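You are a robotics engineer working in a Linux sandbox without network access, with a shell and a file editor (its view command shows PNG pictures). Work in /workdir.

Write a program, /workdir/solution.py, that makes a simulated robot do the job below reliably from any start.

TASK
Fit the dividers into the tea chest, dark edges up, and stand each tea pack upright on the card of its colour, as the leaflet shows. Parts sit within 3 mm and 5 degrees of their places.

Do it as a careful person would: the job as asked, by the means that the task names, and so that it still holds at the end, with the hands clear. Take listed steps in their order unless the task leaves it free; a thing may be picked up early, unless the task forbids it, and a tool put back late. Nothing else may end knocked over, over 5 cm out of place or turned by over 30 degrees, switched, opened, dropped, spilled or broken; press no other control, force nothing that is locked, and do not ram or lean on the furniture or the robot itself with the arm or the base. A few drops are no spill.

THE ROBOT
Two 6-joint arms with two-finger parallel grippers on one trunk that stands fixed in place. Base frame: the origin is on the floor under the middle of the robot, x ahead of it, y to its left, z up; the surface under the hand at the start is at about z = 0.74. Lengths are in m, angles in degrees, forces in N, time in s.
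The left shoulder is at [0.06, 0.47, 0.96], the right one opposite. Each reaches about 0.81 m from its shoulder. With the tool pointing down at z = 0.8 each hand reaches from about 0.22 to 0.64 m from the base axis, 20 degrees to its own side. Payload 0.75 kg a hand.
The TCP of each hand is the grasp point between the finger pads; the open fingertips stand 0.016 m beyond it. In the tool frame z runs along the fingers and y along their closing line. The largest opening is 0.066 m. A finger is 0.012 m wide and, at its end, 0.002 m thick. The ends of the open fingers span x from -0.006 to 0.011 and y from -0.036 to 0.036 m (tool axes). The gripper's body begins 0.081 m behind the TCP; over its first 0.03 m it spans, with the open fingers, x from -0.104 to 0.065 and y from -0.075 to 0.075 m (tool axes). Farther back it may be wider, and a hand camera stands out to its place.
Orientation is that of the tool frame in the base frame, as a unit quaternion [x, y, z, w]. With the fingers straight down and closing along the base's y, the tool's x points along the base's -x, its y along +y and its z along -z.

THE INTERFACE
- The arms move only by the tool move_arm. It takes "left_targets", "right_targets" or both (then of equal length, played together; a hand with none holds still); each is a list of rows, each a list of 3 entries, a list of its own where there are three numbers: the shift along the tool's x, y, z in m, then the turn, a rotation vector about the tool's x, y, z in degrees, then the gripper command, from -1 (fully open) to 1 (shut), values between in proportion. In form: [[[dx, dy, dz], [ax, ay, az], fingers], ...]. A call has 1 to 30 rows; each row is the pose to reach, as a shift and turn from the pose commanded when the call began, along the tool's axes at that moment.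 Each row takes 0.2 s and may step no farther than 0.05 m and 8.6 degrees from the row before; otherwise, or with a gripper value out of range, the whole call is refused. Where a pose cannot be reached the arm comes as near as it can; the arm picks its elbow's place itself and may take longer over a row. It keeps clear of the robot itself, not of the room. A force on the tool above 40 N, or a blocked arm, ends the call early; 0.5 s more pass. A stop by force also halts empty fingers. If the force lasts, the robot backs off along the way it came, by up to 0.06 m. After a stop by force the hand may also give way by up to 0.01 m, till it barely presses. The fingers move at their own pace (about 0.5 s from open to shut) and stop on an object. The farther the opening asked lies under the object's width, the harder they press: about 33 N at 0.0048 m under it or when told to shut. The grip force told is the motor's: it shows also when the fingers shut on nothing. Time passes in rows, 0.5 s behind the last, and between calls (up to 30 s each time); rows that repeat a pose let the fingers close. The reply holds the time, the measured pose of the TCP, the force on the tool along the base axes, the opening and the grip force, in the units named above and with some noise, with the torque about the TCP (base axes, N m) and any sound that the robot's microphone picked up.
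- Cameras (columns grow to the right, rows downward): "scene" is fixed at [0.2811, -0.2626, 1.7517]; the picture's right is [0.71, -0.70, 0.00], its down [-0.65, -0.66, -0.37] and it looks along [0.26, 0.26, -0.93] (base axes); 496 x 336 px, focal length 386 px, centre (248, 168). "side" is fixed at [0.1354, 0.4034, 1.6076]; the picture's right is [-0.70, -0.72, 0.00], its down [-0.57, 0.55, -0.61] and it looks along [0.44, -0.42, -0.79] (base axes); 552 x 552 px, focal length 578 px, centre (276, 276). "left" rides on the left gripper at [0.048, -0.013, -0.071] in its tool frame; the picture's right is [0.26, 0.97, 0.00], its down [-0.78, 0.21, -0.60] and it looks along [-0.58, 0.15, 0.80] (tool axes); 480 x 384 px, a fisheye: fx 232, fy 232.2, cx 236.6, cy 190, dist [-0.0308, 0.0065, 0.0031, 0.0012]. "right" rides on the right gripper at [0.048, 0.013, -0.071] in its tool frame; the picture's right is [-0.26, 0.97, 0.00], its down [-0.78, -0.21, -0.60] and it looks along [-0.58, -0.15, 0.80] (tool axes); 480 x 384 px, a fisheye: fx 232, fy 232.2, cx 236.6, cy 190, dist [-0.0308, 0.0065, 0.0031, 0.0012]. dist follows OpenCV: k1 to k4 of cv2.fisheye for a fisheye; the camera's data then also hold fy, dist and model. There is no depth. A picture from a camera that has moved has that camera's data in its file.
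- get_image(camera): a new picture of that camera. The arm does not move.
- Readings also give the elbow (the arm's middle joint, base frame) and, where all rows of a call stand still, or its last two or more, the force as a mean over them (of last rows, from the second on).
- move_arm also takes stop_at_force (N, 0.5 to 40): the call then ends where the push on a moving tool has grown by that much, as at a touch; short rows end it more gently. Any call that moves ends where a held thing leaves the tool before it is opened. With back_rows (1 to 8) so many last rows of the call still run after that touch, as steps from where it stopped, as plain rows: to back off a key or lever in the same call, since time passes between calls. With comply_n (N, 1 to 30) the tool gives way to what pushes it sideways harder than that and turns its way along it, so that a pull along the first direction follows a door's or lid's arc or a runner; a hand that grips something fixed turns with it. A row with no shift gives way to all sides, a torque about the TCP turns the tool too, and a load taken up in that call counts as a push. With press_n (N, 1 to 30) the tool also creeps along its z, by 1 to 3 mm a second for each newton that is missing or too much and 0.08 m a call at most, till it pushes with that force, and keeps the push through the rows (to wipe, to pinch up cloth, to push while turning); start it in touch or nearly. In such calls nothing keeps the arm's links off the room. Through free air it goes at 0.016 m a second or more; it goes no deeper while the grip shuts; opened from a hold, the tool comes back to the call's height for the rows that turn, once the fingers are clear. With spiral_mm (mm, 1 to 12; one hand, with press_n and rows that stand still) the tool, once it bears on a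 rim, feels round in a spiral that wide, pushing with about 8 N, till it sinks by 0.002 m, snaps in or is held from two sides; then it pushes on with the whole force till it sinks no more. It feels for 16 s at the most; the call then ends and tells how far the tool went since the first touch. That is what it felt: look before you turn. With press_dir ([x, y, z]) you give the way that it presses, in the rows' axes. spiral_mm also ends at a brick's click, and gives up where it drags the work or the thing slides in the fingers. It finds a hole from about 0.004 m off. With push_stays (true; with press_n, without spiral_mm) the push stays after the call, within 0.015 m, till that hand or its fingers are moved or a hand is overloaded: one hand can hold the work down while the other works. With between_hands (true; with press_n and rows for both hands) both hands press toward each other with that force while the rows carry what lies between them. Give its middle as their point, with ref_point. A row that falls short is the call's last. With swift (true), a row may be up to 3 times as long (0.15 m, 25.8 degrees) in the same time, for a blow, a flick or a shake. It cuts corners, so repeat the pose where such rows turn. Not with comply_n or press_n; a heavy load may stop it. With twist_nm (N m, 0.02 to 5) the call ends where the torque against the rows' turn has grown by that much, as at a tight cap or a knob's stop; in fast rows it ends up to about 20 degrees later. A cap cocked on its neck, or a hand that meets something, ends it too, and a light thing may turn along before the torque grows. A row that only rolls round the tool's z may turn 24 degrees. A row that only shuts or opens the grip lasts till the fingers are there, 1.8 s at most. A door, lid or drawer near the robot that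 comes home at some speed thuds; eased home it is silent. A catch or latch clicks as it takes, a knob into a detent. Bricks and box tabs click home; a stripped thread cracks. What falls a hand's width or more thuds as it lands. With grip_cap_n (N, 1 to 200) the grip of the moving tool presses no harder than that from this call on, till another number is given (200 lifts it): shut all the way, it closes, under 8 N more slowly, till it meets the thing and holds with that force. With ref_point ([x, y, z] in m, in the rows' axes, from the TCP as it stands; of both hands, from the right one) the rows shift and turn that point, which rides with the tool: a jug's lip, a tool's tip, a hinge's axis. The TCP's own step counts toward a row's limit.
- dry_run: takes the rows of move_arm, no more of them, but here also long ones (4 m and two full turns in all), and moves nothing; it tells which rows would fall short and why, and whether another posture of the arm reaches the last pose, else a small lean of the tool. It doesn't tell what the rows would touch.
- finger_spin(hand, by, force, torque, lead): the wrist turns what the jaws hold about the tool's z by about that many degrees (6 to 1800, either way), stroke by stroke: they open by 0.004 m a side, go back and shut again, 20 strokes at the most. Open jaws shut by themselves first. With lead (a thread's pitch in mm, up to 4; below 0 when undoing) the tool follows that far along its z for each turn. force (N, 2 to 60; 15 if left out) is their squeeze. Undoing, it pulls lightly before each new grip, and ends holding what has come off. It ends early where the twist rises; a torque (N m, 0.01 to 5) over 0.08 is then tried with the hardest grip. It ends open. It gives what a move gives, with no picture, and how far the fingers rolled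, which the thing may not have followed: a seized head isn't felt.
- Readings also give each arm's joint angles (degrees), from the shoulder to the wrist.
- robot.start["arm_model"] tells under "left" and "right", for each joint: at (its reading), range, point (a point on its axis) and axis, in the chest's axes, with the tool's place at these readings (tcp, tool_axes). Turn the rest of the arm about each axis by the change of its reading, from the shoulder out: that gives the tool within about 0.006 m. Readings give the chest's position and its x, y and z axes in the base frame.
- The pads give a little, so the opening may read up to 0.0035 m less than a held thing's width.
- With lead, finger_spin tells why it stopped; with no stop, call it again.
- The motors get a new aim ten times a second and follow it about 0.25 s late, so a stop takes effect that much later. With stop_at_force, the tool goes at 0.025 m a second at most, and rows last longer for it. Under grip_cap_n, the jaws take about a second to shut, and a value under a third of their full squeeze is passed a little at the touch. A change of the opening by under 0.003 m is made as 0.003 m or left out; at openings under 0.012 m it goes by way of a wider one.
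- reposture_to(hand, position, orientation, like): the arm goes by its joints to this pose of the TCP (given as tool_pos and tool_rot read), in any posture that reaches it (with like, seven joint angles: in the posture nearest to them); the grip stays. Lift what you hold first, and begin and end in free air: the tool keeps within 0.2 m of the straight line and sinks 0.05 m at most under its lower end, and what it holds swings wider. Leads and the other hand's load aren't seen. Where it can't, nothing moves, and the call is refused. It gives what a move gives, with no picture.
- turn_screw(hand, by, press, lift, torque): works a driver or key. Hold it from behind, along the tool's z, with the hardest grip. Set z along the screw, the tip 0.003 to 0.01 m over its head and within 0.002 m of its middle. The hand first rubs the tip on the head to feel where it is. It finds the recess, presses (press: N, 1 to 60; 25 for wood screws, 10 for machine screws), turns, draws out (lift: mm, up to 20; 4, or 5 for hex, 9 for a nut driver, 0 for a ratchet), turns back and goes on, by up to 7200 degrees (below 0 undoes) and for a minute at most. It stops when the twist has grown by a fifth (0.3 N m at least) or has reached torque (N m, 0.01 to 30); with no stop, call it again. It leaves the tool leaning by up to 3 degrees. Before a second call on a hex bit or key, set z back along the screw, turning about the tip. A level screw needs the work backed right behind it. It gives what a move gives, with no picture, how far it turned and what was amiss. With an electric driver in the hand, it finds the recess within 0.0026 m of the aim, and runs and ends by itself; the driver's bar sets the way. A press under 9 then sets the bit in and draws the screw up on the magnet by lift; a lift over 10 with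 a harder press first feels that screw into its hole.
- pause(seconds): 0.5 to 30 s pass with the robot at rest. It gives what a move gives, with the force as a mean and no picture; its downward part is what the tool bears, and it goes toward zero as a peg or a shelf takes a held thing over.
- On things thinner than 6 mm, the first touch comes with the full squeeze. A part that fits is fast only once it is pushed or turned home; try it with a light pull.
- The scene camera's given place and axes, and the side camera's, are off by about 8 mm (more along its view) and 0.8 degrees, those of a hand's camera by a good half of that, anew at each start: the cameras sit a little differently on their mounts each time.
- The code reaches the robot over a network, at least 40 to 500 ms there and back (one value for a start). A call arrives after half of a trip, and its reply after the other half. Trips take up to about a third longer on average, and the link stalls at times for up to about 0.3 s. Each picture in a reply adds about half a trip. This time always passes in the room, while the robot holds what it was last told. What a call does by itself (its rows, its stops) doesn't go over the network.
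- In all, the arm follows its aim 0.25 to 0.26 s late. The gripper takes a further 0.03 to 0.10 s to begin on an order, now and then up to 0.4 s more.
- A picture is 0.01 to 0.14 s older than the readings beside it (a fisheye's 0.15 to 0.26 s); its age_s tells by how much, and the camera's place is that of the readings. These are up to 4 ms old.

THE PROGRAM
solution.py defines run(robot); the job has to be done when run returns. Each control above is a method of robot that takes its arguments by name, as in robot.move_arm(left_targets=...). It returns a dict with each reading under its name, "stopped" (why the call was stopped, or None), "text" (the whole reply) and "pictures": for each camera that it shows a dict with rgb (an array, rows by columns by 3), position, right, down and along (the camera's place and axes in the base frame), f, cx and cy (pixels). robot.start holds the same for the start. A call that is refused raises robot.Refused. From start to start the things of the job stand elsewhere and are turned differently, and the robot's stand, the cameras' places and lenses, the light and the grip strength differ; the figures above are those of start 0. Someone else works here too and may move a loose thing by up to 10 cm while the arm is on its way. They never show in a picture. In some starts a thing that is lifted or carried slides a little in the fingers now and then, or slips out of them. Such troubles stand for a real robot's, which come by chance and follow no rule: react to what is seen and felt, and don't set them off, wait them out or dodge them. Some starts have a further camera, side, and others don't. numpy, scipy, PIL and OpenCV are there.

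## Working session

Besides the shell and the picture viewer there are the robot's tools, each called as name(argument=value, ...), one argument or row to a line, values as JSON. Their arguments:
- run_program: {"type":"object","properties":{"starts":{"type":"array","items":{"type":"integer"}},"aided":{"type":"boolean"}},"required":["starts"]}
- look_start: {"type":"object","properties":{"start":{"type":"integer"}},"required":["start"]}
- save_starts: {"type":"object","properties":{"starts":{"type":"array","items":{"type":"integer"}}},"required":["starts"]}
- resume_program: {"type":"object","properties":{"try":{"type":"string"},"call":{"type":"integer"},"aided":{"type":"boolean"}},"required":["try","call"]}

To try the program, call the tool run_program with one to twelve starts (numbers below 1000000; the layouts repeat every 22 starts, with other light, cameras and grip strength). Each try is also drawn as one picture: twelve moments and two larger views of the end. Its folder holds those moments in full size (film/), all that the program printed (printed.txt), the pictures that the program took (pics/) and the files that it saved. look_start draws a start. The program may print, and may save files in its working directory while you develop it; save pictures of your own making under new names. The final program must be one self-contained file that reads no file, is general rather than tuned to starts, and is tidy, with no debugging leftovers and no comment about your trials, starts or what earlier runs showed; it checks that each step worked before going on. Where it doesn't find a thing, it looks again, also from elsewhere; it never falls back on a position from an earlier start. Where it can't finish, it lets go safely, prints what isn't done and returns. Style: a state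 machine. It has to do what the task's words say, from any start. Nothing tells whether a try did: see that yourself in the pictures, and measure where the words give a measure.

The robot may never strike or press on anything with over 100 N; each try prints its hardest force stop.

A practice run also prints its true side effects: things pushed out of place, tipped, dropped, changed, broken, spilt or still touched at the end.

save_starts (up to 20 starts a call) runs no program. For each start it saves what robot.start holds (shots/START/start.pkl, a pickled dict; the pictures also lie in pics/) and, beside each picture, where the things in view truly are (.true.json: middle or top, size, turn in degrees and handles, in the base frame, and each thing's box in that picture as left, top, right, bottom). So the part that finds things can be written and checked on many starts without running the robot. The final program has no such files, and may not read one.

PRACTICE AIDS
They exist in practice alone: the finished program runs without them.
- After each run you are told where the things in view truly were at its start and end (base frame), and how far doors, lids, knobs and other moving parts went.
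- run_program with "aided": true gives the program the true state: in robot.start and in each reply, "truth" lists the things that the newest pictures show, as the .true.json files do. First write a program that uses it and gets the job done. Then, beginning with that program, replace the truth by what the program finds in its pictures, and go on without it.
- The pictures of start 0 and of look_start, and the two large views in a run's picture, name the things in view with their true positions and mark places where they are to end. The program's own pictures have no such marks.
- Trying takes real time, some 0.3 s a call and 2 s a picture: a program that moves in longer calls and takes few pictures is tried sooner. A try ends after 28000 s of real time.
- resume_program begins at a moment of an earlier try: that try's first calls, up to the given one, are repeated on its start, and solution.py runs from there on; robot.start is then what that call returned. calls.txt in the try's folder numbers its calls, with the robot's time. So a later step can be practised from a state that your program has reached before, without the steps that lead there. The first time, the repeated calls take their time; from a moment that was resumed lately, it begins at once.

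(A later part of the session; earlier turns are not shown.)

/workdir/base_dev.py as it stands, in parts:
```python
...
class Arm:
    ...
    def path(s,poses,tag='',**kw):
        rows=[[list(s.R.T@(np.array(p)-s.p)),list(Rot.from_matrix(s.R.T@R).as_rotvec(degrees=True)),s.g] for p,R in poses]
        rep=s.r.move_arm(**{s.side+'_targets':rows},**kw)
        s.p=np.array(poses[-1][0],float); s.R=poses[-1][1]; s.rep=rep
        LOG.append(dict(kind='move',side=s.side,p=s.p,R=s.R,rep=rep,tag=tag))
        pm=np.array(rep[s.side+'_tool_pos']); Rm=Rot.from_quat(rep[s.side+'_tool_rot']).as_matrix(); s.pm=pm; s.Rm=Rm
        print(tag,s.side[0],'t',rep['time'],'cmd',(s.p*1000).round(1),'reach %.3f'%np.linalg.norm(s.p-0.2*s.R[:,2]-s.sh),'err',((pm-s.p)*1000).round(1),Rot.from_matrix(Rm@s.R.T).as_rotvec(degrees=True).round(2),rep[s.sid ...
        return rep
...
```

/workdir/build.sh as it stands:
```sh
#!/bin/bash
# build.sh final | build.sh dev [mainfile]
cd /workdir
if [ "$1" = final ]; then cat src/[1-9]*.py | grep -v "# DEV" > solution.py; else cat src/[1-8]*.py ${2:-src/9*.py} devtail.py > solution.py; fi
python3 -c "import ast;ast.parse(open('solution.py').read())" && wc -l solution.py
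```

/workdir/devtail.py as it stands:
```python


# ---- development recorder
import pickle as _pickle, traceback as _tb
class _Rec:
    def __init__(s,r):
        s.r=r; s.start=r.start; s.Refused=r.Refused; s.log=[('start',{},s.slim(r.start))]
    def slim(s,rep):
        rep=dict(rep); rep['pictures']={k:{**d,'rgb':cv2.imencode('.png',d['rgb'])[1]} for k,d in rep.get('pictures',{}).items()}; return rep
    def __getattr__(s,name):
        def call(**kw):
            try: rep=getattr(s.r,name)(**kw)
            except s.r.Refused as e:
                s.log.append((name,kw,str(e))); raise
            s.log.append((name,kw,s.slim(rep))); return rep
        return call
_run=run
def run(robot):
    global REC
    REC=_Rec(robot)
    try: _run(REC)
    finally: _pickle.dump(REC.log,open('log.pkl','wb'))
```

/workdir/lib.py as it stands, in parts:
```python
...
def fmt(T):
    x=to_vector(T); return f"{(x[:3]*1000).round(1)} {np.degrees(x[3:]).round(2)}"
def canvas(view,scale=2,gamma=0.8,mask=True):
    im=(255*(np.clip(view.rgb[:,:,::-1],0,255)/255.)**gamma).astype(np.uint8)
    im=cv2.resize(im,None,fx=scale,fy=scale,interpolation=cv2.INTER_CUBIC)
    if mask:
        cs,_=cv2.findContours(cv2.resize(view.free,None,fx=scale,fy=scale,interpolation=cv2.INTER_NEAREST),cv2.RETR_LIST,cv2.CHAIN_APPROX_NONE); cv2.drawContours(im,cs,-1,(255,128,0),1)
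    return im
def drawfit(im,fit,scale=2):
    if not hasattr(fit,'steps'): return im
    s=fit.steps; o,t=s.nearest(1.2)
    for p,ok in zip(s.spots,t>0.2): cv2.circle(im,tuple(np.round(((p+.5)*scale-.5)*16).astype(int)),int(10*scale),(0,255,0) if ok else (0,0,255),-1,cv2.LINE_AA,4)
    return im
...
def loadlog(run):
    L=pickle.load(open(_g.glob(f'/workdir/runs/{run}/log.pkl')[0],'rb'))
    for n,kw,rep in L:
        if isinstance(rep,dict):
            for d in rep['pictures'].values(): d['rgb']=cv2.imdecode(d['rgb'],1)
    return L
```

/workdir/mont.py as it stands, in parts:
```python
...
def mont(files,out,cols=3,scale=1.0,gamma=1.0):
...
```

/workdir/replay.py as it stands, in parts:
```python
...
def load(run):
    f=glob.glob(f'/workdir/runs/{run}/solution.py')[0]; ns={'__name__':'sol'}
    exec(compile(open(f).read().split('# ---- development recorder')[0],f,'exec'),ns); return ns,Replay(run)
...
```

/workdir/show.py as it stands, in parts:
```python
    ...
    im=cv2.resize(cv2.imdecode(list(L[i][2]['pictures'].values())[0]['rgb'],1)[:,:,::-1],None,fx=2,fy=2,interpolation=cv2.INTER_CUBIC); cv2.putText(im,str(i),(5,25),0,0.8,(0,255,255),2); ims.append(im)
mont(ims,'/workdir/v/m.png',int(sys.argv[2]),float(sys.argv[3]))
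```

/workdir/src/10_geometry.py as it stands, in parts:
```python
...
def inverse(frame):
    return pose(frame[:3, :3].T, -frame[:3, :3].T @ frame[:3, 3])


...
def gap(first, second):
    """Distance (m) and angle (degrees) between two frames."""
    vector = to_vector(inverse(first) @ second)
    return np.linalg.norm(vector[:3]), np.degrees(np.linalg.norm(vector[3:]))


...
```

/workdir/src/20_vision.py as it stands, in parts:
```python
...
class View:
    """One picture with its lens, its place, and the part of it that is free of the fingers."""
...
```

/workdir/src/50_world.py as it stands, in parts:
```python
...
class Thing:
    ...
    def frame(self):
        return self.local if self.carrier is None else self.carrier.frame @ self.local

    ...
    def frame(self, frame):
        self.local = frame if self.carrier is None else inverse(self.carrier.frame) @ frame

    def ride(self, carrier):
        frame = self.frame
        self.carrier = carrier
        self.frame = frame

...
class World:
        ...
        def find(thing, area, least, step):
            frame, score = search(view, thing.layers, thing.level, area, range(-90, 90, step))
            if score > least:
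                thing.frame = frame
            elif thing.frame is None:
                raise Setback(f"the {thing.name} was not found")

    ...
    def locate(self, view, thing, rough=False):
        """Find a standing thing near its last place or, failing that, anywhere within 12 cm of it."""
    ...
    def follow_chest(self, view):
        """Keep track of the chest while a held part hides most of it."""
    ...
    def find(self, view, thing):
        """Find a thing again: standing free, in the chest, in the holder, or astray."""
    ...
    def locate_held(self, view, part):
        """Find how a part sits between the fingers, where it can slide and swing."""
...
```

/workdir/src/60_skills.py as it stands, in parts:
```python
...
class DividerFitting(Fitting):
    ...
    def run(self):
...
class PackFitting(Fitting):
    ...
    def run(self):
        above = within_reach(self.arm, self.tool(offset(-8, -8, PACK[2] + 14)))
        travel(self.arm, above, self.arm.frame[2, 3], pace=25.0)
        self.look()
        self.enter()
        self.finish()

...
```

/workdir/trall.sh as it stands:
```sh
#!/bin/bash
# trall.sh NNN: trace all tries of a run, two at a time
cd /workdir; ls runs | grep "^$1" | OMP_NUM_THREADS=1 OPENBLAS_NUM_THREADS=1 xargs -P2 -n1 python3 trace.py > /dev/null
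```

View /workdir/runs/033_start65/film.png

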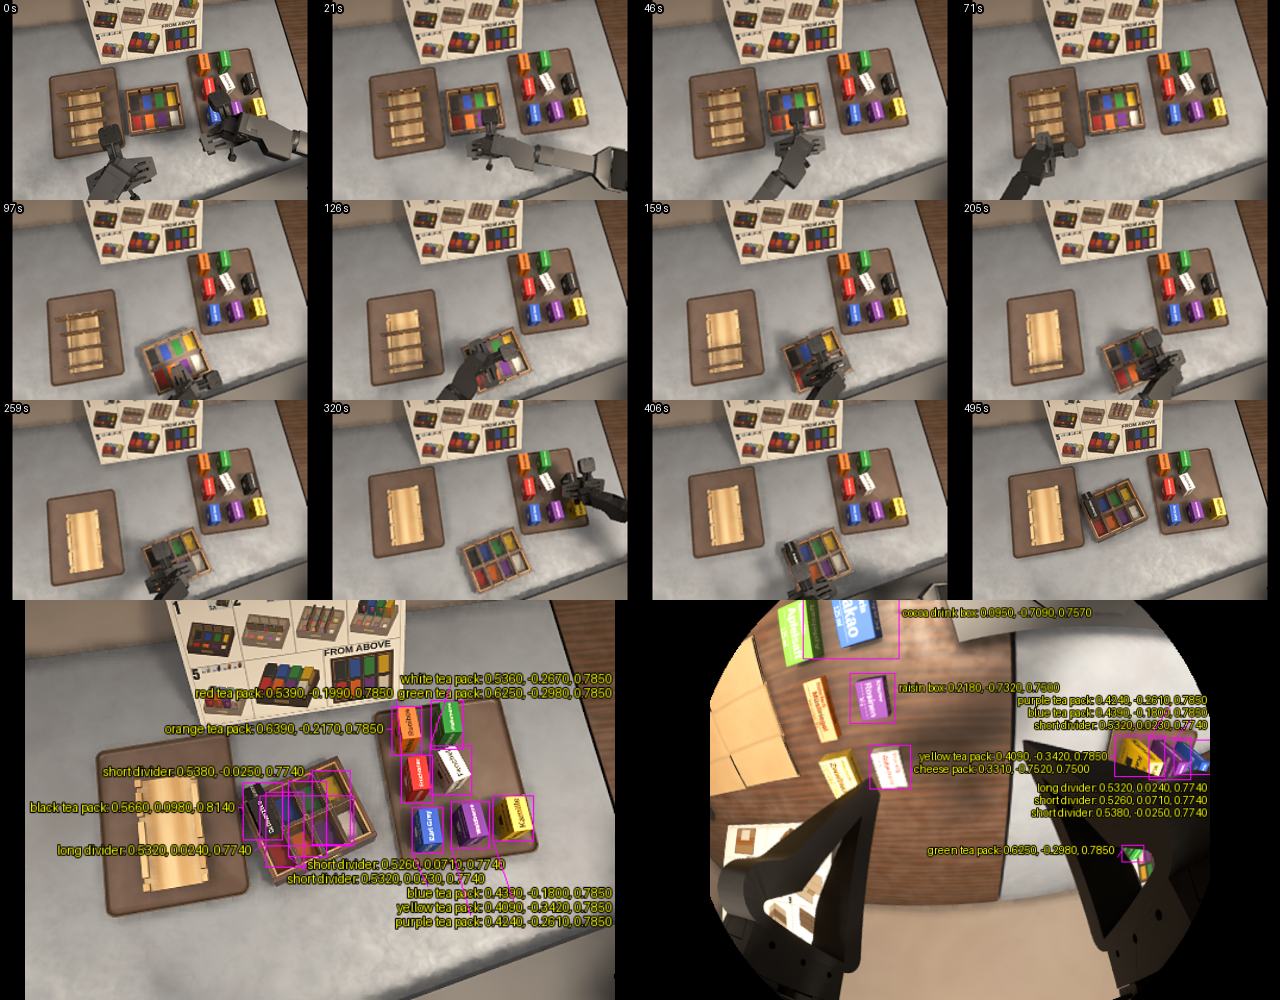

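```bash
cd /workdir && cat mont.py; cat > pics.py <<'EOF'
"""pics.py RUN cols scale n n n: montage of the try's saved pictures"""
import sys,glob,cv2
from mont import mont
ims=[]
for a in sys.argv[4:]:
    f=glob.glob(f'/workdir/runs/{sys.argv[1]}/pics/{int(a):03d}_*.png')[0]
    im=cv2.resize(cv2.imread(f),(960,768),interpolation=cv2.INTER_CUBIC); cv2.putText(im,a,(5,25),0,0.8,(0,255,255),2); ims.append(im)
mont(ims,'/workdir/v/m.png',int(sys.argv[2]),float(sys.argv[3]))
EOF
python3 pics.py 033_start65 3 0.55 237 240 244 246 251 256 267 269 271; cat runs/033_start65/pics/256_right.json
```

```text
import cv2,sys,numpy as np,glob,os
def mont(files,out,cols=3,scale=1.0,gamma=1.0):
    ims=[]
    for f in files:
        im=cv2.imread(f) if isinstance(f,str) else f
        if gamma!=1: im=(255*(im/255.)**gamma).astype(np.uint8)
        im=cv2.resize(im,None,fx=scale,fy=scale,interpolation=cv2.INTER_CUBIC)
        if isinstance(f,str): cv2.putText(im,os.path.basename(f)[:-4],(3,16),0,0.55,(0,255,255),1)
        ims.append(im)
    H=max(i.shape[0] for i in ims); W=max(i.shape[1] for i in ims)
    ims=[cv2.copyMakeBorder(i,0,H-i.shape[0],0,W-i.shape[1],cv2.BORDER_CONSTANT) for i in ims]
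    while len(ims)%cols: ims.append(ims[0]*0)
    cv2.imwrite(out,np.vstack([np.hstack(ims[i:i+cols]) for i in range(0,len(ims),cols)]))
if __name__=='__main__':
    mont(sys.argv[4:],sys.argv[1],int(sys.argv[2]),float(sys.argv[3]))
{"position": [0.2826, 0.0821, 0.8858], "right": [0.1584, 0.985, 0.0683], "down": [0.3241, -0.1172, 0.9387], "along": [0.9327, -0.1266, -0.3378], "f": 232.0, "cx": 236.6, "cy": 190.0, "fy": 232.2, "dist": [-0.0308, 0.0065, 0.0031, 0.0012], "model": "fisheye", "age_s": 0.174}
```

View /workdir/v/m.png

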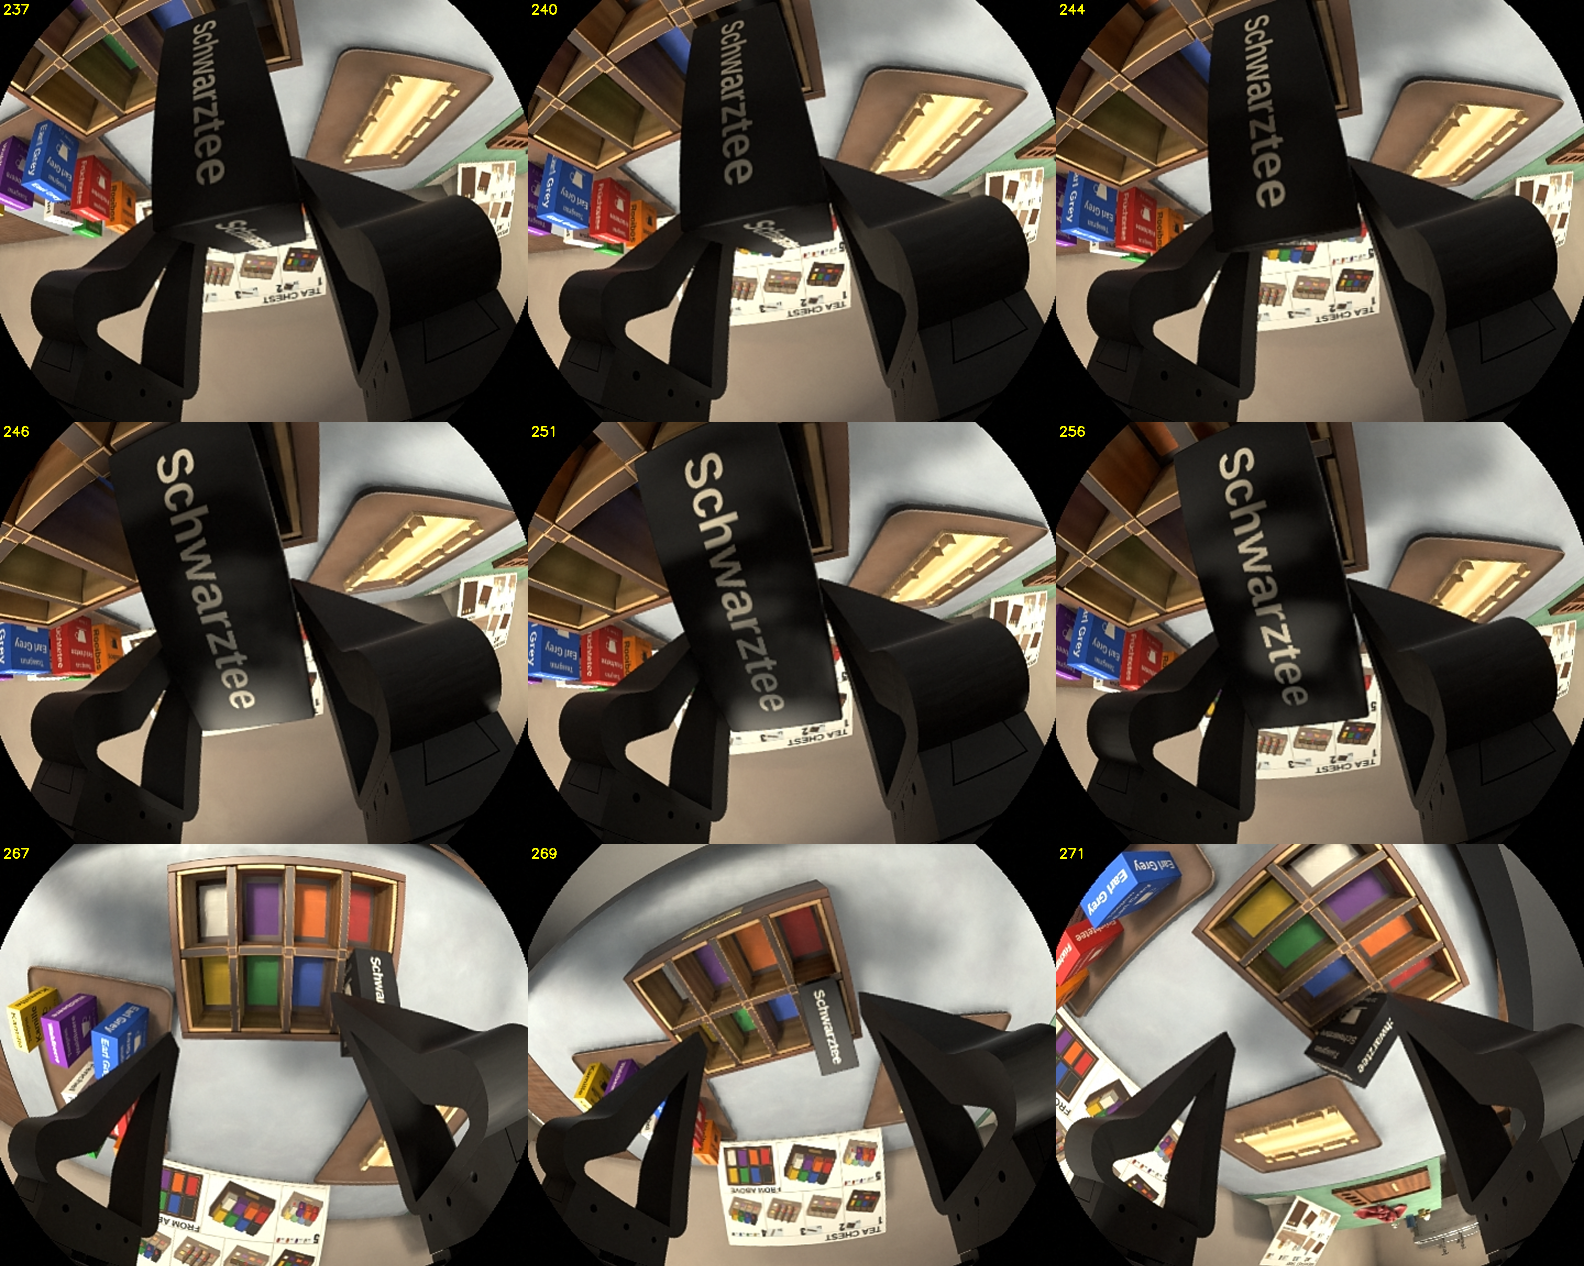

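```bash
cd /workdir && cp solution.py final_v1.py && ./build.sh dev
```

```text
1830 solution.py
```

run_program(
  starts=[65,57],
  aided=true,
)

```text
start 65: the program ran to its end; ended at 712 s after 478 calls; force stops 0; side effects: none; picture: runs/034_start65/film.png
truly, at the start (base frame, m): long divider middle [0.688, 0.26, 0.773], turned -99.0 degrees; short divider middle [0.51, 0.288, 0.773], turned -99.0 degrees; short divider middle [0.57, 0.279, 0.773], turned -99.0 degrees; short divider middle [0.629, 0.269, 0.773], turned -99.0 degrees; black tea pack middle [0.51, -0.36, 0.785], turned -99.0 degrees; blue tea pack middle [0.439, -0.18, 0.785], turned -103.0 degrees; green tea pack middle [0.625, -0.298, 0.785], turned -103.0 degrees; yellow tea pack middle [0.409, -0.342, 0.785], turned -100.0 degrees; red tea pack middle [0.539, -0.199, 0.785], turned -102.0 degrees; orange tea pack middle [0.639, -0.217, 0.785], turned -101.0 degrees; purple tea pack middle [0.424, -0.261, 0.785], turned -98.0 degrees; white tea pack middle [0.536, -0.267, 0.785], turned -85.0 degrees; tea chest middle [0.533, 0.019, 0.77], turned -100.0 degrees; tea tray middle [0.524, -0.279, 0.746], turned -100.0 degrees; divider holder middle [0.599, 0.274, 0.753], turned -99.0 degrees
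truly, at the end (base frame, m): long divider middle [0.535, 0.024, 0.774], turned -84.0 degrees; short divider middle [0.529, 0.072, 0.774], turned 6.0 degrees; short divider middle [0.54, -0.025, 0.774], turned 6.0 degrees; short divider middle [0.535, 0.023, 0.774], turned 6.0 degrees; black tea pack middle [0.567, 0.099, 0.792], turned -84.0 degrees; blue tea pack middle [0.571, 0.053, 0.792], turned -83.0 degrees; green tea pack middle [0.575, 0.003, 0.792], turned -84.0 degrees; yellow tea pack middle [0.583, -0.046, 0.792], turned -84.0 degrees; red tea pack middle [0.488, 0.091, 0.792], turned -83.0 degrees; orange tea pack middle [0.493, 0.042, 0.792], turned -84.0 degrees; purple tea pack middle [0.498, -0.005, 0.792], turned -84.0 degrees; white tea pack middle [0.505, -0.051, 0.792], turned -84.0 degrees; raisin box middle [0.218, -0.732, 0.75], turned -12.0 degrees; cocoa drink box middle [0.095, -0.709, 0.757], turned -8.0 degrees; cheese pack middle [0.331, -0.752, 0.75], turned -9.0 degrees
fit_part: the right arm stopped: stopped in row 7 (right hand): the held thing left the tool; the commanded pose is now the measured one

start 57: the program ran to its end; ended at 808 s after 406 calls; force stops 0; side effects: none; picture: runs/034_start57/film.png
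truly, at the start (base frame, m): long divider middle [0.639, 0.325, 0.773], turned -90.0 degrees; short divider middle [0.459, 0.326, 0.773], turned -90.0 degrees; short divider middle [0.519, 0.326, 0.773], turned -90.0 degrees; short divider middle [0.579, 0.326, 0.773], turned -90.0 degrees; black tea pack middle [0.574, -0.383, 0.785], turned -89.0 degrees; blue tea pack middle [0.472, -0.219, 0.785], turned -93.0 degrees; green tea pack middle [0.676, -0.301, 0.785], turned -93.0 degrees; yellow tea pack middle [0.472, -0.383, 0.785], turned -90.0 degrees; red tea pack middle [0.574, -0.219, 0.785], turned -92.0 degrees; orange tea pack middle [0.676, -0.219, 0.785], turned -91.0 degrees; purple tea pack middle [0.472, -0.301, 0.785], turned -88.0 degrees; white tea pack middle [0.574, -0.301, 0.785], turned -87.0 degrees; tea chest middle [0.529, -0.006, 0.77], turned -90.0 degrees; tea tray middle [0.574, -0.301, 0.746], turned -90.0 degrees
truly, at the end (base frame, m): long divider middle [0.523, -0.011, 0.774], turned -86.0 degrees; short divider middle [0.519, 0.037, 0.774], turned 4.0 degrees; short divider middle [0.527, -0.06, 0.774], turned 5.0 degrees; short divider middle [0.523, -0.012, 0.774], turned 5.0 degrees; black tea pack middle [0.556, 0.062, 0.792], turned -86.0 degrees; blue tea pack middle [0.56, 0.016, 0.792], turned -85.0 degrees; green tea pack middle [0.565, -0.031, 0.792], turned -87.0 degrees; yellow tea pack middle [0.567, -0.079, 0.792], turned -86.0 degrees; red tea pack middle [0.478, 0.057, 0.792], turned -86.0 degrees; orange tea pack middle [0.481, 0.009, 0.792], turned -84.0 degrees; purple tea pack middle [0.485, -0.039, 0.792], turned -85.0 degrees; white tea pack middle [0.488, -0.088, 0.792], turned -85.0 degrees; cocoa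 drink box middle [0.228, -0.8, 0.757], turned 2.0 degrees; raisin box middle [0.353, -0.801, 0.75], turned -2.0 degrees; cheese pack middle [0.468, -0.801, 0.75], turned 1.0 degrees; breakfast tray middle [0.476, 0.764, 0.749], turned -90.0 degrees
```

```bash
cd /workdir && ./trall.sh 034; awk '/STATE pick_part black/,/STATE pick_part blue/' runs/034_start65/trace.txt | cut -c1-190 | head -80; cat lib.py | head -60
```

```text
 188 STATE pick_part black pack t=303
 189    move l [458. 303. 930.] err [1.  0.8 1. ] [ 0.  -0.3 -0.1] w=30.0 F=[0.4, 0.0, -1.7]
 191    move r [ 521. -351.  896.] err [-0.7 -2.   2.1] [ 0.2 -0.1 -0.3] w=54.0 F=[-1.0, -0.1, 1.0]
 192       fit black pack q=0.84 n=81 d= [-2.5 -1.3  0. ] [0.11 0.12 0.03]
 193    move r [ 519. -352.  853.] err [-0.2 -0.8 -1.3] [ 0.1  0.3 -0.3] w=54.0 F=[0.2, 1.0, 0.4]
 194       fit black pack q=0.91 n=122 d= [-1.3 -0.3 -1.3] [0.22 0.12 0.13]
 195    move r [ 517. -353.  814.] err [-0.4  0.6 -1.1] [-0.   0.4 -0.2] w=54.0 F=[0.0, -0.2, -0.1]
 196       fit black pack q=0.81 n=74 d= [ 0.5 -0.8 -0.3] [ 0.08  0.61 -0.02]
 197    move r [ 518. -353.  815.] err [-0.5  1.7  1.5] [ 0.2 -0.3  0.2] w=54.0 F=[0.3, 0.2, -1.7]
 198    grip (0.0, 10) w=34.0
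 199    move r [ 519. -353.  928.] err [-1.8  1.1  1. ] [ 0.1 -0.   0.5] w=34.0 F=[0.7, 0.5, -1.8]
 199 STATE fit_part black pack t=322
 199   > run
 200    move r [363.  79. 922.] err [-0.6 -1.8 -5.7] [-0.3  0.1 -0.5] w=34.0 F=[-1.1, -1.5, -0.3]  at [ -8.9 -10.1  90.3] [-0.31  0.17 -0.47]
 201       fit black pack q=0.77 n=102 d= [ 0.5  0.1 -0.2] [ 0.02 -0.39 -0.08]
 201       fit black pack q=0.76 n=102 d= [5.1 0.4 0.1] [ 0.21  0.1  -0.02]
 201       fit black pack q=0.75 n=103 d= [5.1 0.5 6.1] [ 0.37  0.1  -0.07]
 201       fit black pack q=0.57 n=107 d= [ 6.9 -0.4 -3.9] [-0.42 -1.54 -0.07]
 201       fit black pack q=0.74 n=103 d= [0.1 0.5 0.1] [ 0.38  0.1  -0.08]
 201       fit black pack q=0.77 n=102 d= [0.5 0.1 5.8] [ 0.01 -0.4  -0.07]
 201       fit black pack q=0.76 n=103 d= [ 0.1  0.5 12.1] [ 0.34  0.1  -0.07]
 201       fit black pack q=0.77 n=102 d= [-4.9  0.3  0.1] [ 0.19  0.1  -0.04]
 201       fit black pack q=0.77 n=102 d= [-4.5  0.1  5.8] [ 0.01 -0.4  -0.08]
 201       fit black pack q=0.77 n=102 d= [-4.5  0.1 11.8] [ 0.01 -0.39 -0.08]
 201       fit chest q=0.80 n=177 d= [-0.4  1.6 -3.4] [0.2  0.15 0.45]
 201    SEEN  [ -7.8 -10.6  93.1] [-0.48 -0.29 -0.67]
 201   > enter
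 202    move r [369.  88. 878.] err [-0.2 -0.2 -3.8] [-0.2  0.2 -0.2] w=34.0 F=[-2.6, -5.4, -0.6]  at [-0.5 -0.3 51.4] [-0.15  0.26 -0.21]
 203    move r [369.  88. 878.] err [ 0.1 -0.1 -2.5] [-0.1  0.1 -0.2] w=34.0 F=[-0.4, 0.1, -0.8]  at [-0.  -0.1 52.7] [-0.05  0.1  -0.17]
 204       fit black pack q=0.76 n=102 d= [-0.5  0.5  0.3] [ 0.35  0.48 -0.09]
 204       fit black pack q=0.76 n=103 d= [4.9 0.4 0. ] [ 0.22  0.   -0.09]
 204       fit black pack q=0.59 n=104 d= [ 4.9  0.4 -5.7] [ 0.2   0.04 -0.1 ]
 204       fit black pack q=0.58 n=97 d= [4.7 0.5 0.2] [ 0.24  0.16 -0.11]
 204       fit black pack q=0.76 n=102 d= [-0.5  0.6  0.3] [ 0.37  0.49 -0.05]
 204       fit black pack q=0.76 n=102 d= [-0.5  0.6  6.3] [ 0.37  0.5  -0.06]
 204       fit black pack q=0.59 n=104 d= [-0.1  0.4  0.3] [ 0.2   0.05 -0.11]
 204       fit black pack q=0.76 n=102 d= [-5.5  0.6  0.3] [ 0.37  0.49 -0.06]
 204       fit black pack q=0.76 n=102 d= [-5.5  0.6  6.3] [ 0.37  0.5  -0.07]
 204       fit black pack q=0.76 n=102 d= [-5.5  0.6 12.3] [ 0.37  0.5  -0.07]
 204       fit chest q=0.77 n=181 d= [ 0.7 -0.1 -0.5] [0.03 0.   0.04]
 204    SEEN  [-1.   0.5 52.9] [ 0.22  0.63 -0.15]
 205    FEEL r [370.  88. 856.] err [ 0.3 -1.  -5. ] [-0.   0.4 -0.1] w=34.0 F=[1.7, 1.7, 0.3]  at [-0.3 -1.  29.3] [ 0.03  0.43 -0.1 ]
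 206       fit black pack q=0.69 n=86 d= [-0.1  0.5  0.1] [ 0.29 -0.   -0.16]
 206       fit black pack q=0.68 n=82 d= [4.9 0.6 0.1] [ 0.33 -0.01 -0.12]
 206       fit black pack q=0.66 n=76 d= [4.9 0.6 6.1] [ 0.35 -0.   -0.13]
 206       fit black pack q=0.54 n=88 d= [ 6.3  0.5 -3.2] [ 0.19 -1.83 -0.25]
 206       fit black pack q=0.69 n=86 d= [-0.1  0.5  0.1] [ 0.3  -0.01 -0.13]
 206       fit black pack q=0.67 n=80 d= [-0.1  0.6  6.1] [ 0.35 -0.02 -0.14]
 206       fit black pack q=0.55 n=88 d= [-0.6  0.6 -0.6] [ 0.32  0.45 -0.17]
 206       fit black pack q=0.66 n=92 d= [-5.1  0.5  0.1] [ 0.3  -0.01 -0.14]
 206       fit black pack q=0.68 n=88 d= [-5.1  0.5  6.1] [ 0.3  -0.   -0.14]
 206       fit black pack q=0.68 n=82 d= [-5.1  0.5 12.1] [ 0.34 -0.01 -0.16]
 206       fit chest q=0.80 n=187 d= [ 0.1 -0.3 -0. ] [-0.05 -0.02 -0.06]
 206    SEEN  [-0.4 -0.6 29.1] [-0.11  0.45 -0.09]
 206   > finish
 207    FEEL r [370.  87. 827.] err [0.7 0.3 0.1] [ 0.3  0.4 -0.2] w=34.0 F=[0.3, 0.6, 0.7]  at [0.2 0.7 5.1] [ 0.38  0.41 -0.23]
 208       fit black pack q=0.63 n=66 d= [-0.1  0.4 -0.1] [ 0.22  0.08 -0.18]
 208       fit black pack q=0.63 n=62 d= [ 4.9  0.5 -0. ] [ 0.27  0.09 -0.15]
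 208       fit black pack q=0.60 n=52 d= [3.8 0.8 6.1] [ 0.15  0.23 -0.54]
 208       fit black pack q=0.39 n=44 d= [-13.6   0.6   6.5] [-0.05 13.13 -0.64]
 208       fit black pack q=0.65 n=66 d= [ 0.5  0.3 -0.3] [ 0.08 -0.51 -0.2 ]
 208       fit black pack q=0.63 n=56 d= [-0.4  0.7  5.9] [ 0.07 -0.36 -0.61]
 208       fit black pack q=0.60 n=56 d= [ 0.5  0.3 11.7] [ 0.12 -0.49 -0.22]
 208       fit black pack q=0.62 n=72 d= [-5.1  0.5 -0.1] [ 0.28  0.07 -0.17]
 208       fit black pack q=0.64 n=66 d= [-5.1  0.5  5.9] [ 0.28  0.08 -0.18]
 208       fit black pack q=0.61 n=60 d= [-5.1  0.5 11.9] [ 0.31  0.08 -0.18]
 208       fit chest q=0.80 n=187 d= [-0.  -0.5  0.1] [-0.04 -0.05 -0.05]
 208    SEEN  [-0.1  1.   4.7] [ 0.23  0.55 -0.22]
 209    move r [370.  87. 824.] err [ 0.8 -0.2  0.5] [ 0.2  0.1 -0.3] w=34.0 F=[1.6, 4.0, -1.9]  at [ 1.3 -0.3  2.5] [ 0.21  0.11 -0.27]
 210    grip (39.0,) w=38.9
 211    move r [372.  86. 885.] err [-0.4  0.3 -4.8] [-0.4  0.1  0.2] w=38.9 F=[-0.1, 0.0, -1.3]
 211 STATE check_part black pack t=341
 212    move r [365.  87. 883.] err [-0.2  0.3 -4.2] [-0.3  0.2 -0.1] w=65.9 F=[0.3, 3.5, -1.1]
 213       fit chest q=0.83 n=202 d= [-0.1  0.3 -0.3] [-0.02  0.01  0.11]
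 213       fit black pack q=0.89 n=101 d= [ 0.9 -0.4  0. ] [-0.    0.13 -0.58]
 213    CHECK black pack 1.1 [ 0.9 -0.4  0. ] [-0.    0.13 -0.58]
 213 STATE fit_packs black pack t=342
 213 STATE pick_part blue pack t=342
# dev: load the sources into one namespace
import glob as _g, pickle, sys, time, json
for _f in sorted(_g.glob('/workdir/src/[1-8]*.py')): exec(compile(open(_f).read(),_f,'exec'))
from mont import mont
np.set_printoptions(suppress=True,linewidth=200,precision=2)
def fmt(T):
    x=to_vector(T); return f"{(x[:3]*1000).round(1)} {np.degrees(x[3:]).round(2)}"
def canvas(view,scale=2,gamma=0.8,mask=True):
    im=(255*(np.clip(view.rgb[:,:,::-1],0,255)/255.)**gamma).astype(np.uint8)
    im=cv2.resize(im,None,fx=scale,fy=scale,interpolation=cv2.INTER_CUBIC)
    if mask:
        cs,_=cv2.findContours(cv2.resize(view.free,None,fx=scale,fy=scale,interpolation=cv2.INTER_NEAREST),cv2.RETR_LIST,cv2.CHAIN_APPROX_NONE); cv2.drawContours(im,cs,-1,(255,128,0),1)
    return im
def drawfit(im,fit,scale=2):
    if not hasattr(fit,'steps'): return im
    s=fit.steps; o,t=s.nearest(1.2)
    for p,ok in zip(s.spots,t>0.2): cv2.circle(im,tuple(np.round(((p+.5)*scale-.5)*16).astype(int)),int(10*scale),(0,255,0) if ok else (0,0,255),-1,cv2.LINE_AA,4)
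    return im
def drawbox(im,view,T,size,scale=2,col=(0,255,0)):
    x,y,z=np.array(size)*(.5,.5,1)*MM; c=np.array([(-x,-y,z),(x,-y,z),(x,y,z),(-x,y,z),(-x,-y,z)])
    P=np.vstack([np.linspace(a,b,10) for a,b in zip(c,c[1:])])
    cv2.polylines(im,[np.round(((view.pixels(P,T)+.5)*scale-.5)*16).astype(np.int32)],False,col,1,cv2.LINE_AA,4); return im
def tpose(t,z): return shift(*t['centre'][:2],z)@turn('z',t['yaw']+90)
def loadlog(run):
    L=pickle.load(open(_g.glob(f'/workdir/runs/{run}/log.pkl')[0],'rb'))
    for n,kw,rep in L:
        if isinstance(rep,dict):
            for d in rep['pictures'].values(): d['rgb']=cv2.imdecode(d['rgb'],1)
    return L
```

```bash
cd /workdir && ls runs/033_start65/pics | grep png | tr '\n' ' ' | tail -c 700; for n in 222 224 226 228 230 233 237 240 244 246 251 256; do cat runs/033_start65/pics/${n}_right.json 2>/dev/null | cut -c1-150; echo " $n"; done; sed -n 186,204p runs/033_start65/calls.txt
```

```text
left.png 142_left.png 148_left.png 153_left.png 160_left.png 167_left.png 170_left.png 173_left.png 179_left.png 181_left.png 183_left.png 185_left.png 190_left.png 196_left.png 200_left.png 202_left.png 205_left.png 211_left.png 213_left.png 215_left.png 217_left.png 224_left.png 228_right.png 230_right.png 233_right.png 237_right.png 240_right.png 244_right.png 246_right.png 251_right.png 256_right.png 267_right.png 269_right.png 271_right.png 277_right.png 279_right.png 281_right.png 283_right.png 289_right.png 291_right.png 293_right.png 295_right.png 301_right.png 303_right.png 305_right.png 307_right.png 312_right.png 314_right.png 317_right.png 319_right.png 325_left.png 332_left.png  222
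 224
 226
{"position": [0.4387, -0.336, 0.9225], "right": [0.3609, 0.9275, 0.0963], "down": [0.2115, -0.1821, 0.9603], "along": [0.9082, -0.3263, -0.2619], "f":
 228
{"position": [0.4402, -0.3342, 0.8786], "right": [0.3558, 0.9289, 0.1027], "down": [0.2062, -0.1851, 0.9609], "along": [0.9115, -0.3207, -0.2573], "f"
 230
{"position": [0.442, -0.3345, 0.8429], "right": [0.3477, 0.9314, 0.1083], "down": [0.1886, -0.1826, 0.9649], "along": [0.9185, -0.3151, -0.2391], "f":
 233
{"position": [0.2818, 0.075, 0.9392], "right": [0.1684, 0.9802, 0.1038], "down": [0.213, -0.1391, 0.9671], "along": [0.9624, -0.1408, -0.2323], "f": 2
 237
{"position": [0.2856, 0.085, 0.9053], "right": [0.1597, 0.9809, 0.1116], "down": [0.2115, -0.1444, 0.9666], "along": [0.9643, -0.1308, -0.2305], "f": 
 240
{"position": [0.2889, 0.0833, 0.8872], "right": [0.1547, 0.9819, 0.1094], "down": [0.2052, -0.1402, 0.9686], "along": [0.9664, -0.1274, -0.2232], "f":
 244
{"position": [0.2994, 0.0815, 0.8548], "right": [0.1349, 0.9793, 0.1509], "down": [0.0702, -0.1614, 0.9844], "along": [0.9883, -0.1222, -0.0905], "f":
 246
{"position": [0.2991, 0.0807, 0.8595], "right": [0.145, 0.982, 0.1212], "down": [0.1621, -0.1444, 0.9761], "along": [0.976, -0.1219, -0.1802], "f": 23
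 251
{"position": [0.2826, 0.0821, 0.8858], "right": [0.1584, 0.985, 0.0683], "down": [0.3241, -0.1172, 0.9387], "along": [0.9327, -0.1266, -0.3378], "f": 
 256
186 303.8 s move_arm
187 304.8 s move_arm
188 306.0 s move_arm
189 308.6 s move_arm
190 308.7 s get_image
191 310.5 s move_arm
192 312.6 s reposture_to
193 316.1 s move_arm
194 316.2 s get_image
195 318.1 s move_arm
196 318.2 s get_image
197 320.0 s move_arm
198 320.1 s get_image
199 322.8 s move_arm
200 325.8 s move_arm
201 330.8 s move_arm
202 330.9 s get_image
203 333.4 s move_arm
204 334.5 s move_arm
```

```bash
cd /workdir && cat > /tmp/a.py <<'EOF'
import sys; sys.path.insert(0,'/workdir')
import lib,json,replay
from lib import *
L=loadlog('034_start65')
ims=[]
for i in (196,201,204,206):
    p=L[i][2]['pictures']['right']; print(i,p['position'],p['along'])
    ims.append(cv2.imread(f'/tmp/tr/034_start65/{i:04d}.jpg'))
for n in (233,237,240,244):
    p=json.load(open(f'runs/033_start65/pics/{n}_right.json')); p['rgb']=cv2.imread(f'runs/033_start65/pics/{n}_right.png')[:,:,::-1]
    ims.append(canvas(View(p),2,0.6,False))
mont(ims,'v/m.png',4,0.5)
EOF
python3 /tmp/a.py; grep -n "mount\|bias" runs/034_start65/trace.txt
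```

```text
196 [ 0.44 -0.33  0.84] [ 0.92 -0.31 -0.25]
201 [0.28 0.08 0.94] [ 0.96 -0.13 -0.24]
204 [0.29 0.09 0.9 ] [ 0.96 -0.12 -0.25]
206 [0.29 0.09 0.88] [ 0.96 -0.12 -0.24]
6:   8    mount None [2.1 5.2 0.2] [-0.06 -0.08 -0.11]
20:  25    mount None [ 3.9  1.3 -3.2] [-0.35  0.55 -0.02]
30:  35    bias [array([-0.39, -0.01,  0.78, -1.79, -0.25, -0.68]), array([-0.28, -0.14,  0.19,  2.97, -3.22, -1.02])]
```

View /workdir/v/m.png

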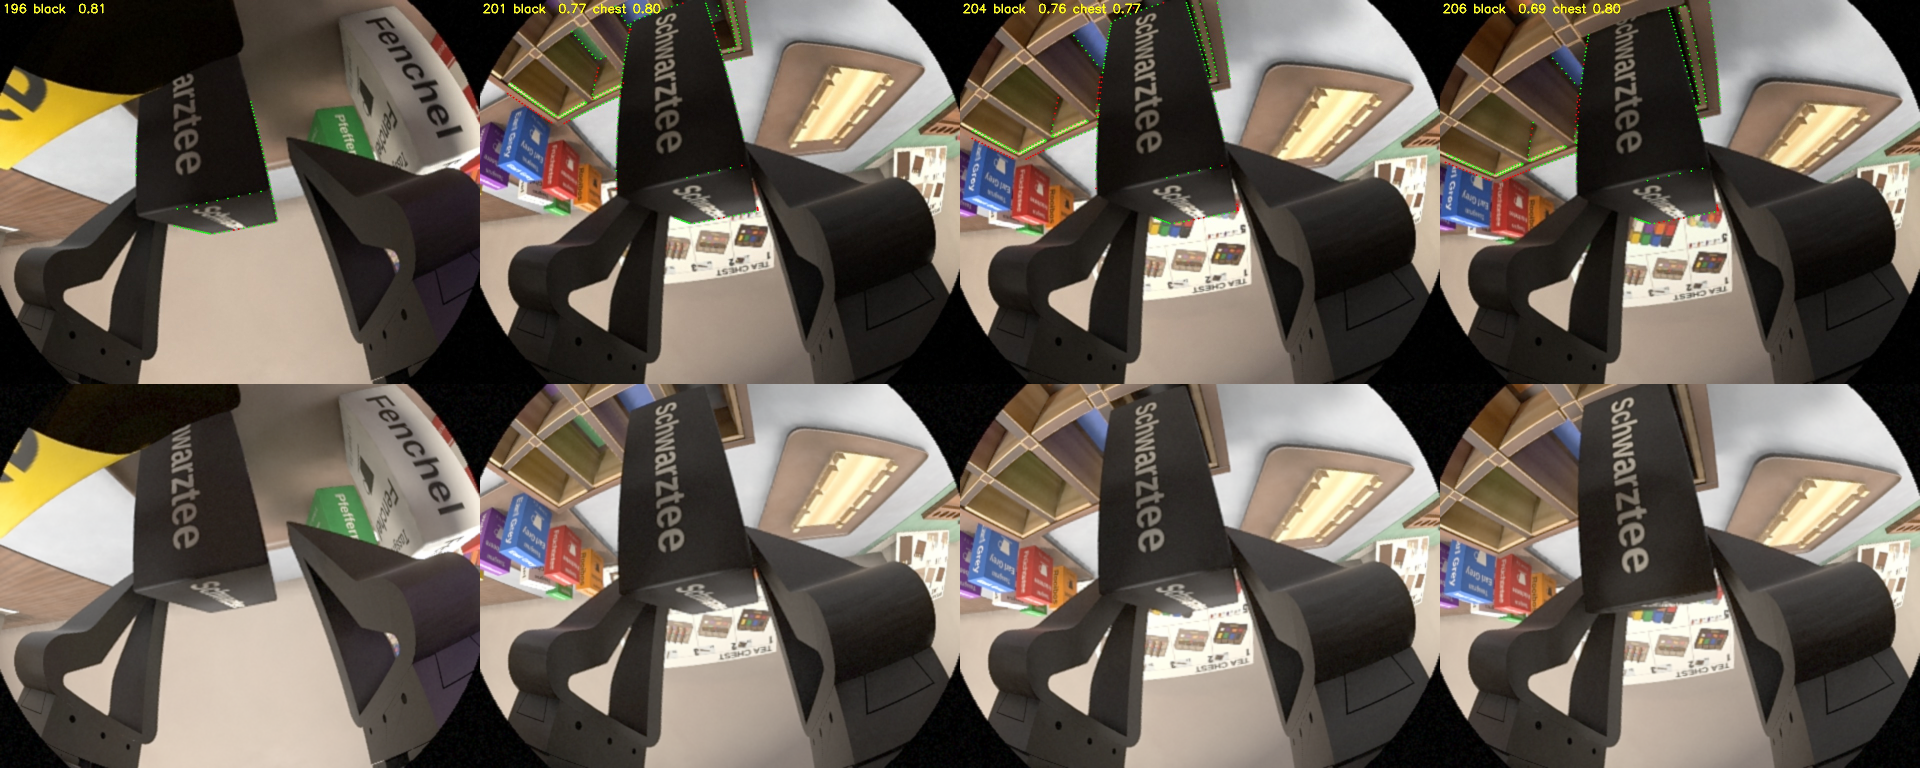

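```bash
cd /workdir && cat > /tmp/b.py <<'EOF'
import sys; sys.path.insert(0,'/workdir')
import lib,json,replay,pickle
from lib import *
ns,rob=replay.load('034_start65'); rob.log=rob.log[:201]
job=ns['Job'](rob)
try: job.run()
except replay.Done: pass
w,arm,pack=job.world,job.right,job.part
def look(n,arm=arm):
    p=json.load(open(f'runs/033_start65/pics/{n}_{arm.side}.json')); p['rgb']=cv2.imread(f'runs/033_start65/pics/{n}_{arm.side}.png')[:,:,::-1]
    arm.picture=lambda:p
    return arm.look()
print('chest good',fmt(w.chest.frame)); good=w.chest.frame
job.left.width=66
w.locate(look(205,job.left),w.chest); print('chest by left',fmt(w.chest.frame)); byleft=w.chest.frame
arm.width=66; v=look(267); w.locate(v,w.chest); print('chest by right',fmt(w.chest.frame))
w.chest.frame=byleft
pack.carrier=None; pack.local=pack.origin; arm.width=54
for n in (228,230,233):
    w.find(look(n),pack); print(n,fmt(pack.frame))
pack.ride(arm); arm.width=34; print('local',fmt(inverse(pack.local)))
ims=[]
fits=[]; real=w.fit
def fit(*a,**k):
    f=real(*a,**k); fits.append((a[1].name,f)); return f
w.fit=fit
for n in (237,240,244,246,251,256):
    fits.clear(); v=look(n); c=w.chest.frame
    try: w.locate_held(v,pack)
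    except ns['Setback'] as e: print(e)
    w.follow_chest(v)
    print(n,'local',fmt(inverse(pack.local)),'place',fmt(inverse(w.chest.frame@pack.seat)@pack.frame),'dchest',fmt(inverse(c)@w.chest.frame),[round(float(f.quality),2) for _,f in fits])
    im=canvas(v,2,0.6,False); drawfit(im,fits[-1][1]); drawfit(im,min((f for _,f in fits[:-1]),key=lambda f:gap(f.frame,pack.frame)[0])); ims.append(im)
mont(ims,'v/m.png',3,0.66)
EOF
python3 /tmp/b.py
```

```text
chest good [332.7  10.6 741. ] [-0.38  0.26  4.42]
chest by left [333.3   8.3 741. ] [-0.44  0.29  4.15]
chest by right [332.8  10.  739.3] [-0.43  0.03  5.07]
228 [ 515.4 -351.8  743.8] [ 0.02  0.26 -8.88]
230 [ 515.6 -352.   742.9] [ 0.04 -0.08 -8.62]
233 [ 515.  -353.   743.4] [ 0.09  0.58 -8.34]
local [ 3.1  0.9 71.7] [  0.64 141.49  -0.28]
237 local [ 2.8 -0.1 71. ] [ -0.07 142.19   0.22] place [ -5.  -10.6  88.4] [-0.47 -0.41 -0.62] dchest [-3.6  0.6  0.4] [-0.14  0.03  0.21] [0.78, 0.78, 0.78, 0.56, 0.78, 0.78, 0.57, 0.77, 0.78, 0.78, 0.63]
240 local [ 2.7 -0.  70.7] [ -0.28 141.76  -0.06] place [ 0.7  0.7 55.4] [ 0.21 -0.15 -0.52] dchest [-0.8  0.1 -0.3] [0.01 0.02 0.17] [0.71, 0.71, 0.65, 0.64, 0.71, 0.71, 0.65, 0.71, 0.71, 0.65, 0.61]
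244 local [ 1.5  0.  69.7] [ -0.68 135.12  -0.43] place [-2.6 -0.5 39.6] [ 0.4   6.14 -0.53] dchest [ 0.  -0.4 -0.3] [ 0.    0.01 -0.07] [0.41, 0.66, 0.65, 0.54, 0.68, 0.69, 0.65, 0.69, 0.69, 0.69, 0.62]
246 local [ 7.8  0.  85.8] [ -0.31 139.93  -0.27] place [15.6 -3.1  4.2] [ 0.54 -5.85 -0.8 ] dchest [ 4.9 -0.4 -4.6] [ 0.13 -0.35  0.08] [0.29, 0.37, 0.35, 0.41, 0.36, 0.32, 0.33, 0.34, 0.33, 0.38, 0.56, 0.57, 0.57, 0.57, 0.36, 0.47, 0.34, 0.42]
251 local [ 2.5 -0.  94.9] [ -0.81 147.84  -0.54] place [24.4 -3.1 -6.2] [ 0.43 -8.64 -0.49] dchest [0.4 0.2 0.4] [ 0.01 -0.04 -0.15] [0.38, 0.39, 0.17, 0.13, 0.24, 0.44, 0.18, 0.48, 0.45, 0.45, 0.66]
256 local [ -4.    0.3 109.9] [ -0.26 149.28  -0.47] place [-0.  -1.6 -7.3] [-0.46 -0.87  0.34] dchest [-1.8  0.2 -0.3] [0.03 0.08 0.28] [0.35, 0.53, 0.29, 0.47, 0.22, 0.51, 0.55, 0.2, 0.21, 0.42, 0.67]
```

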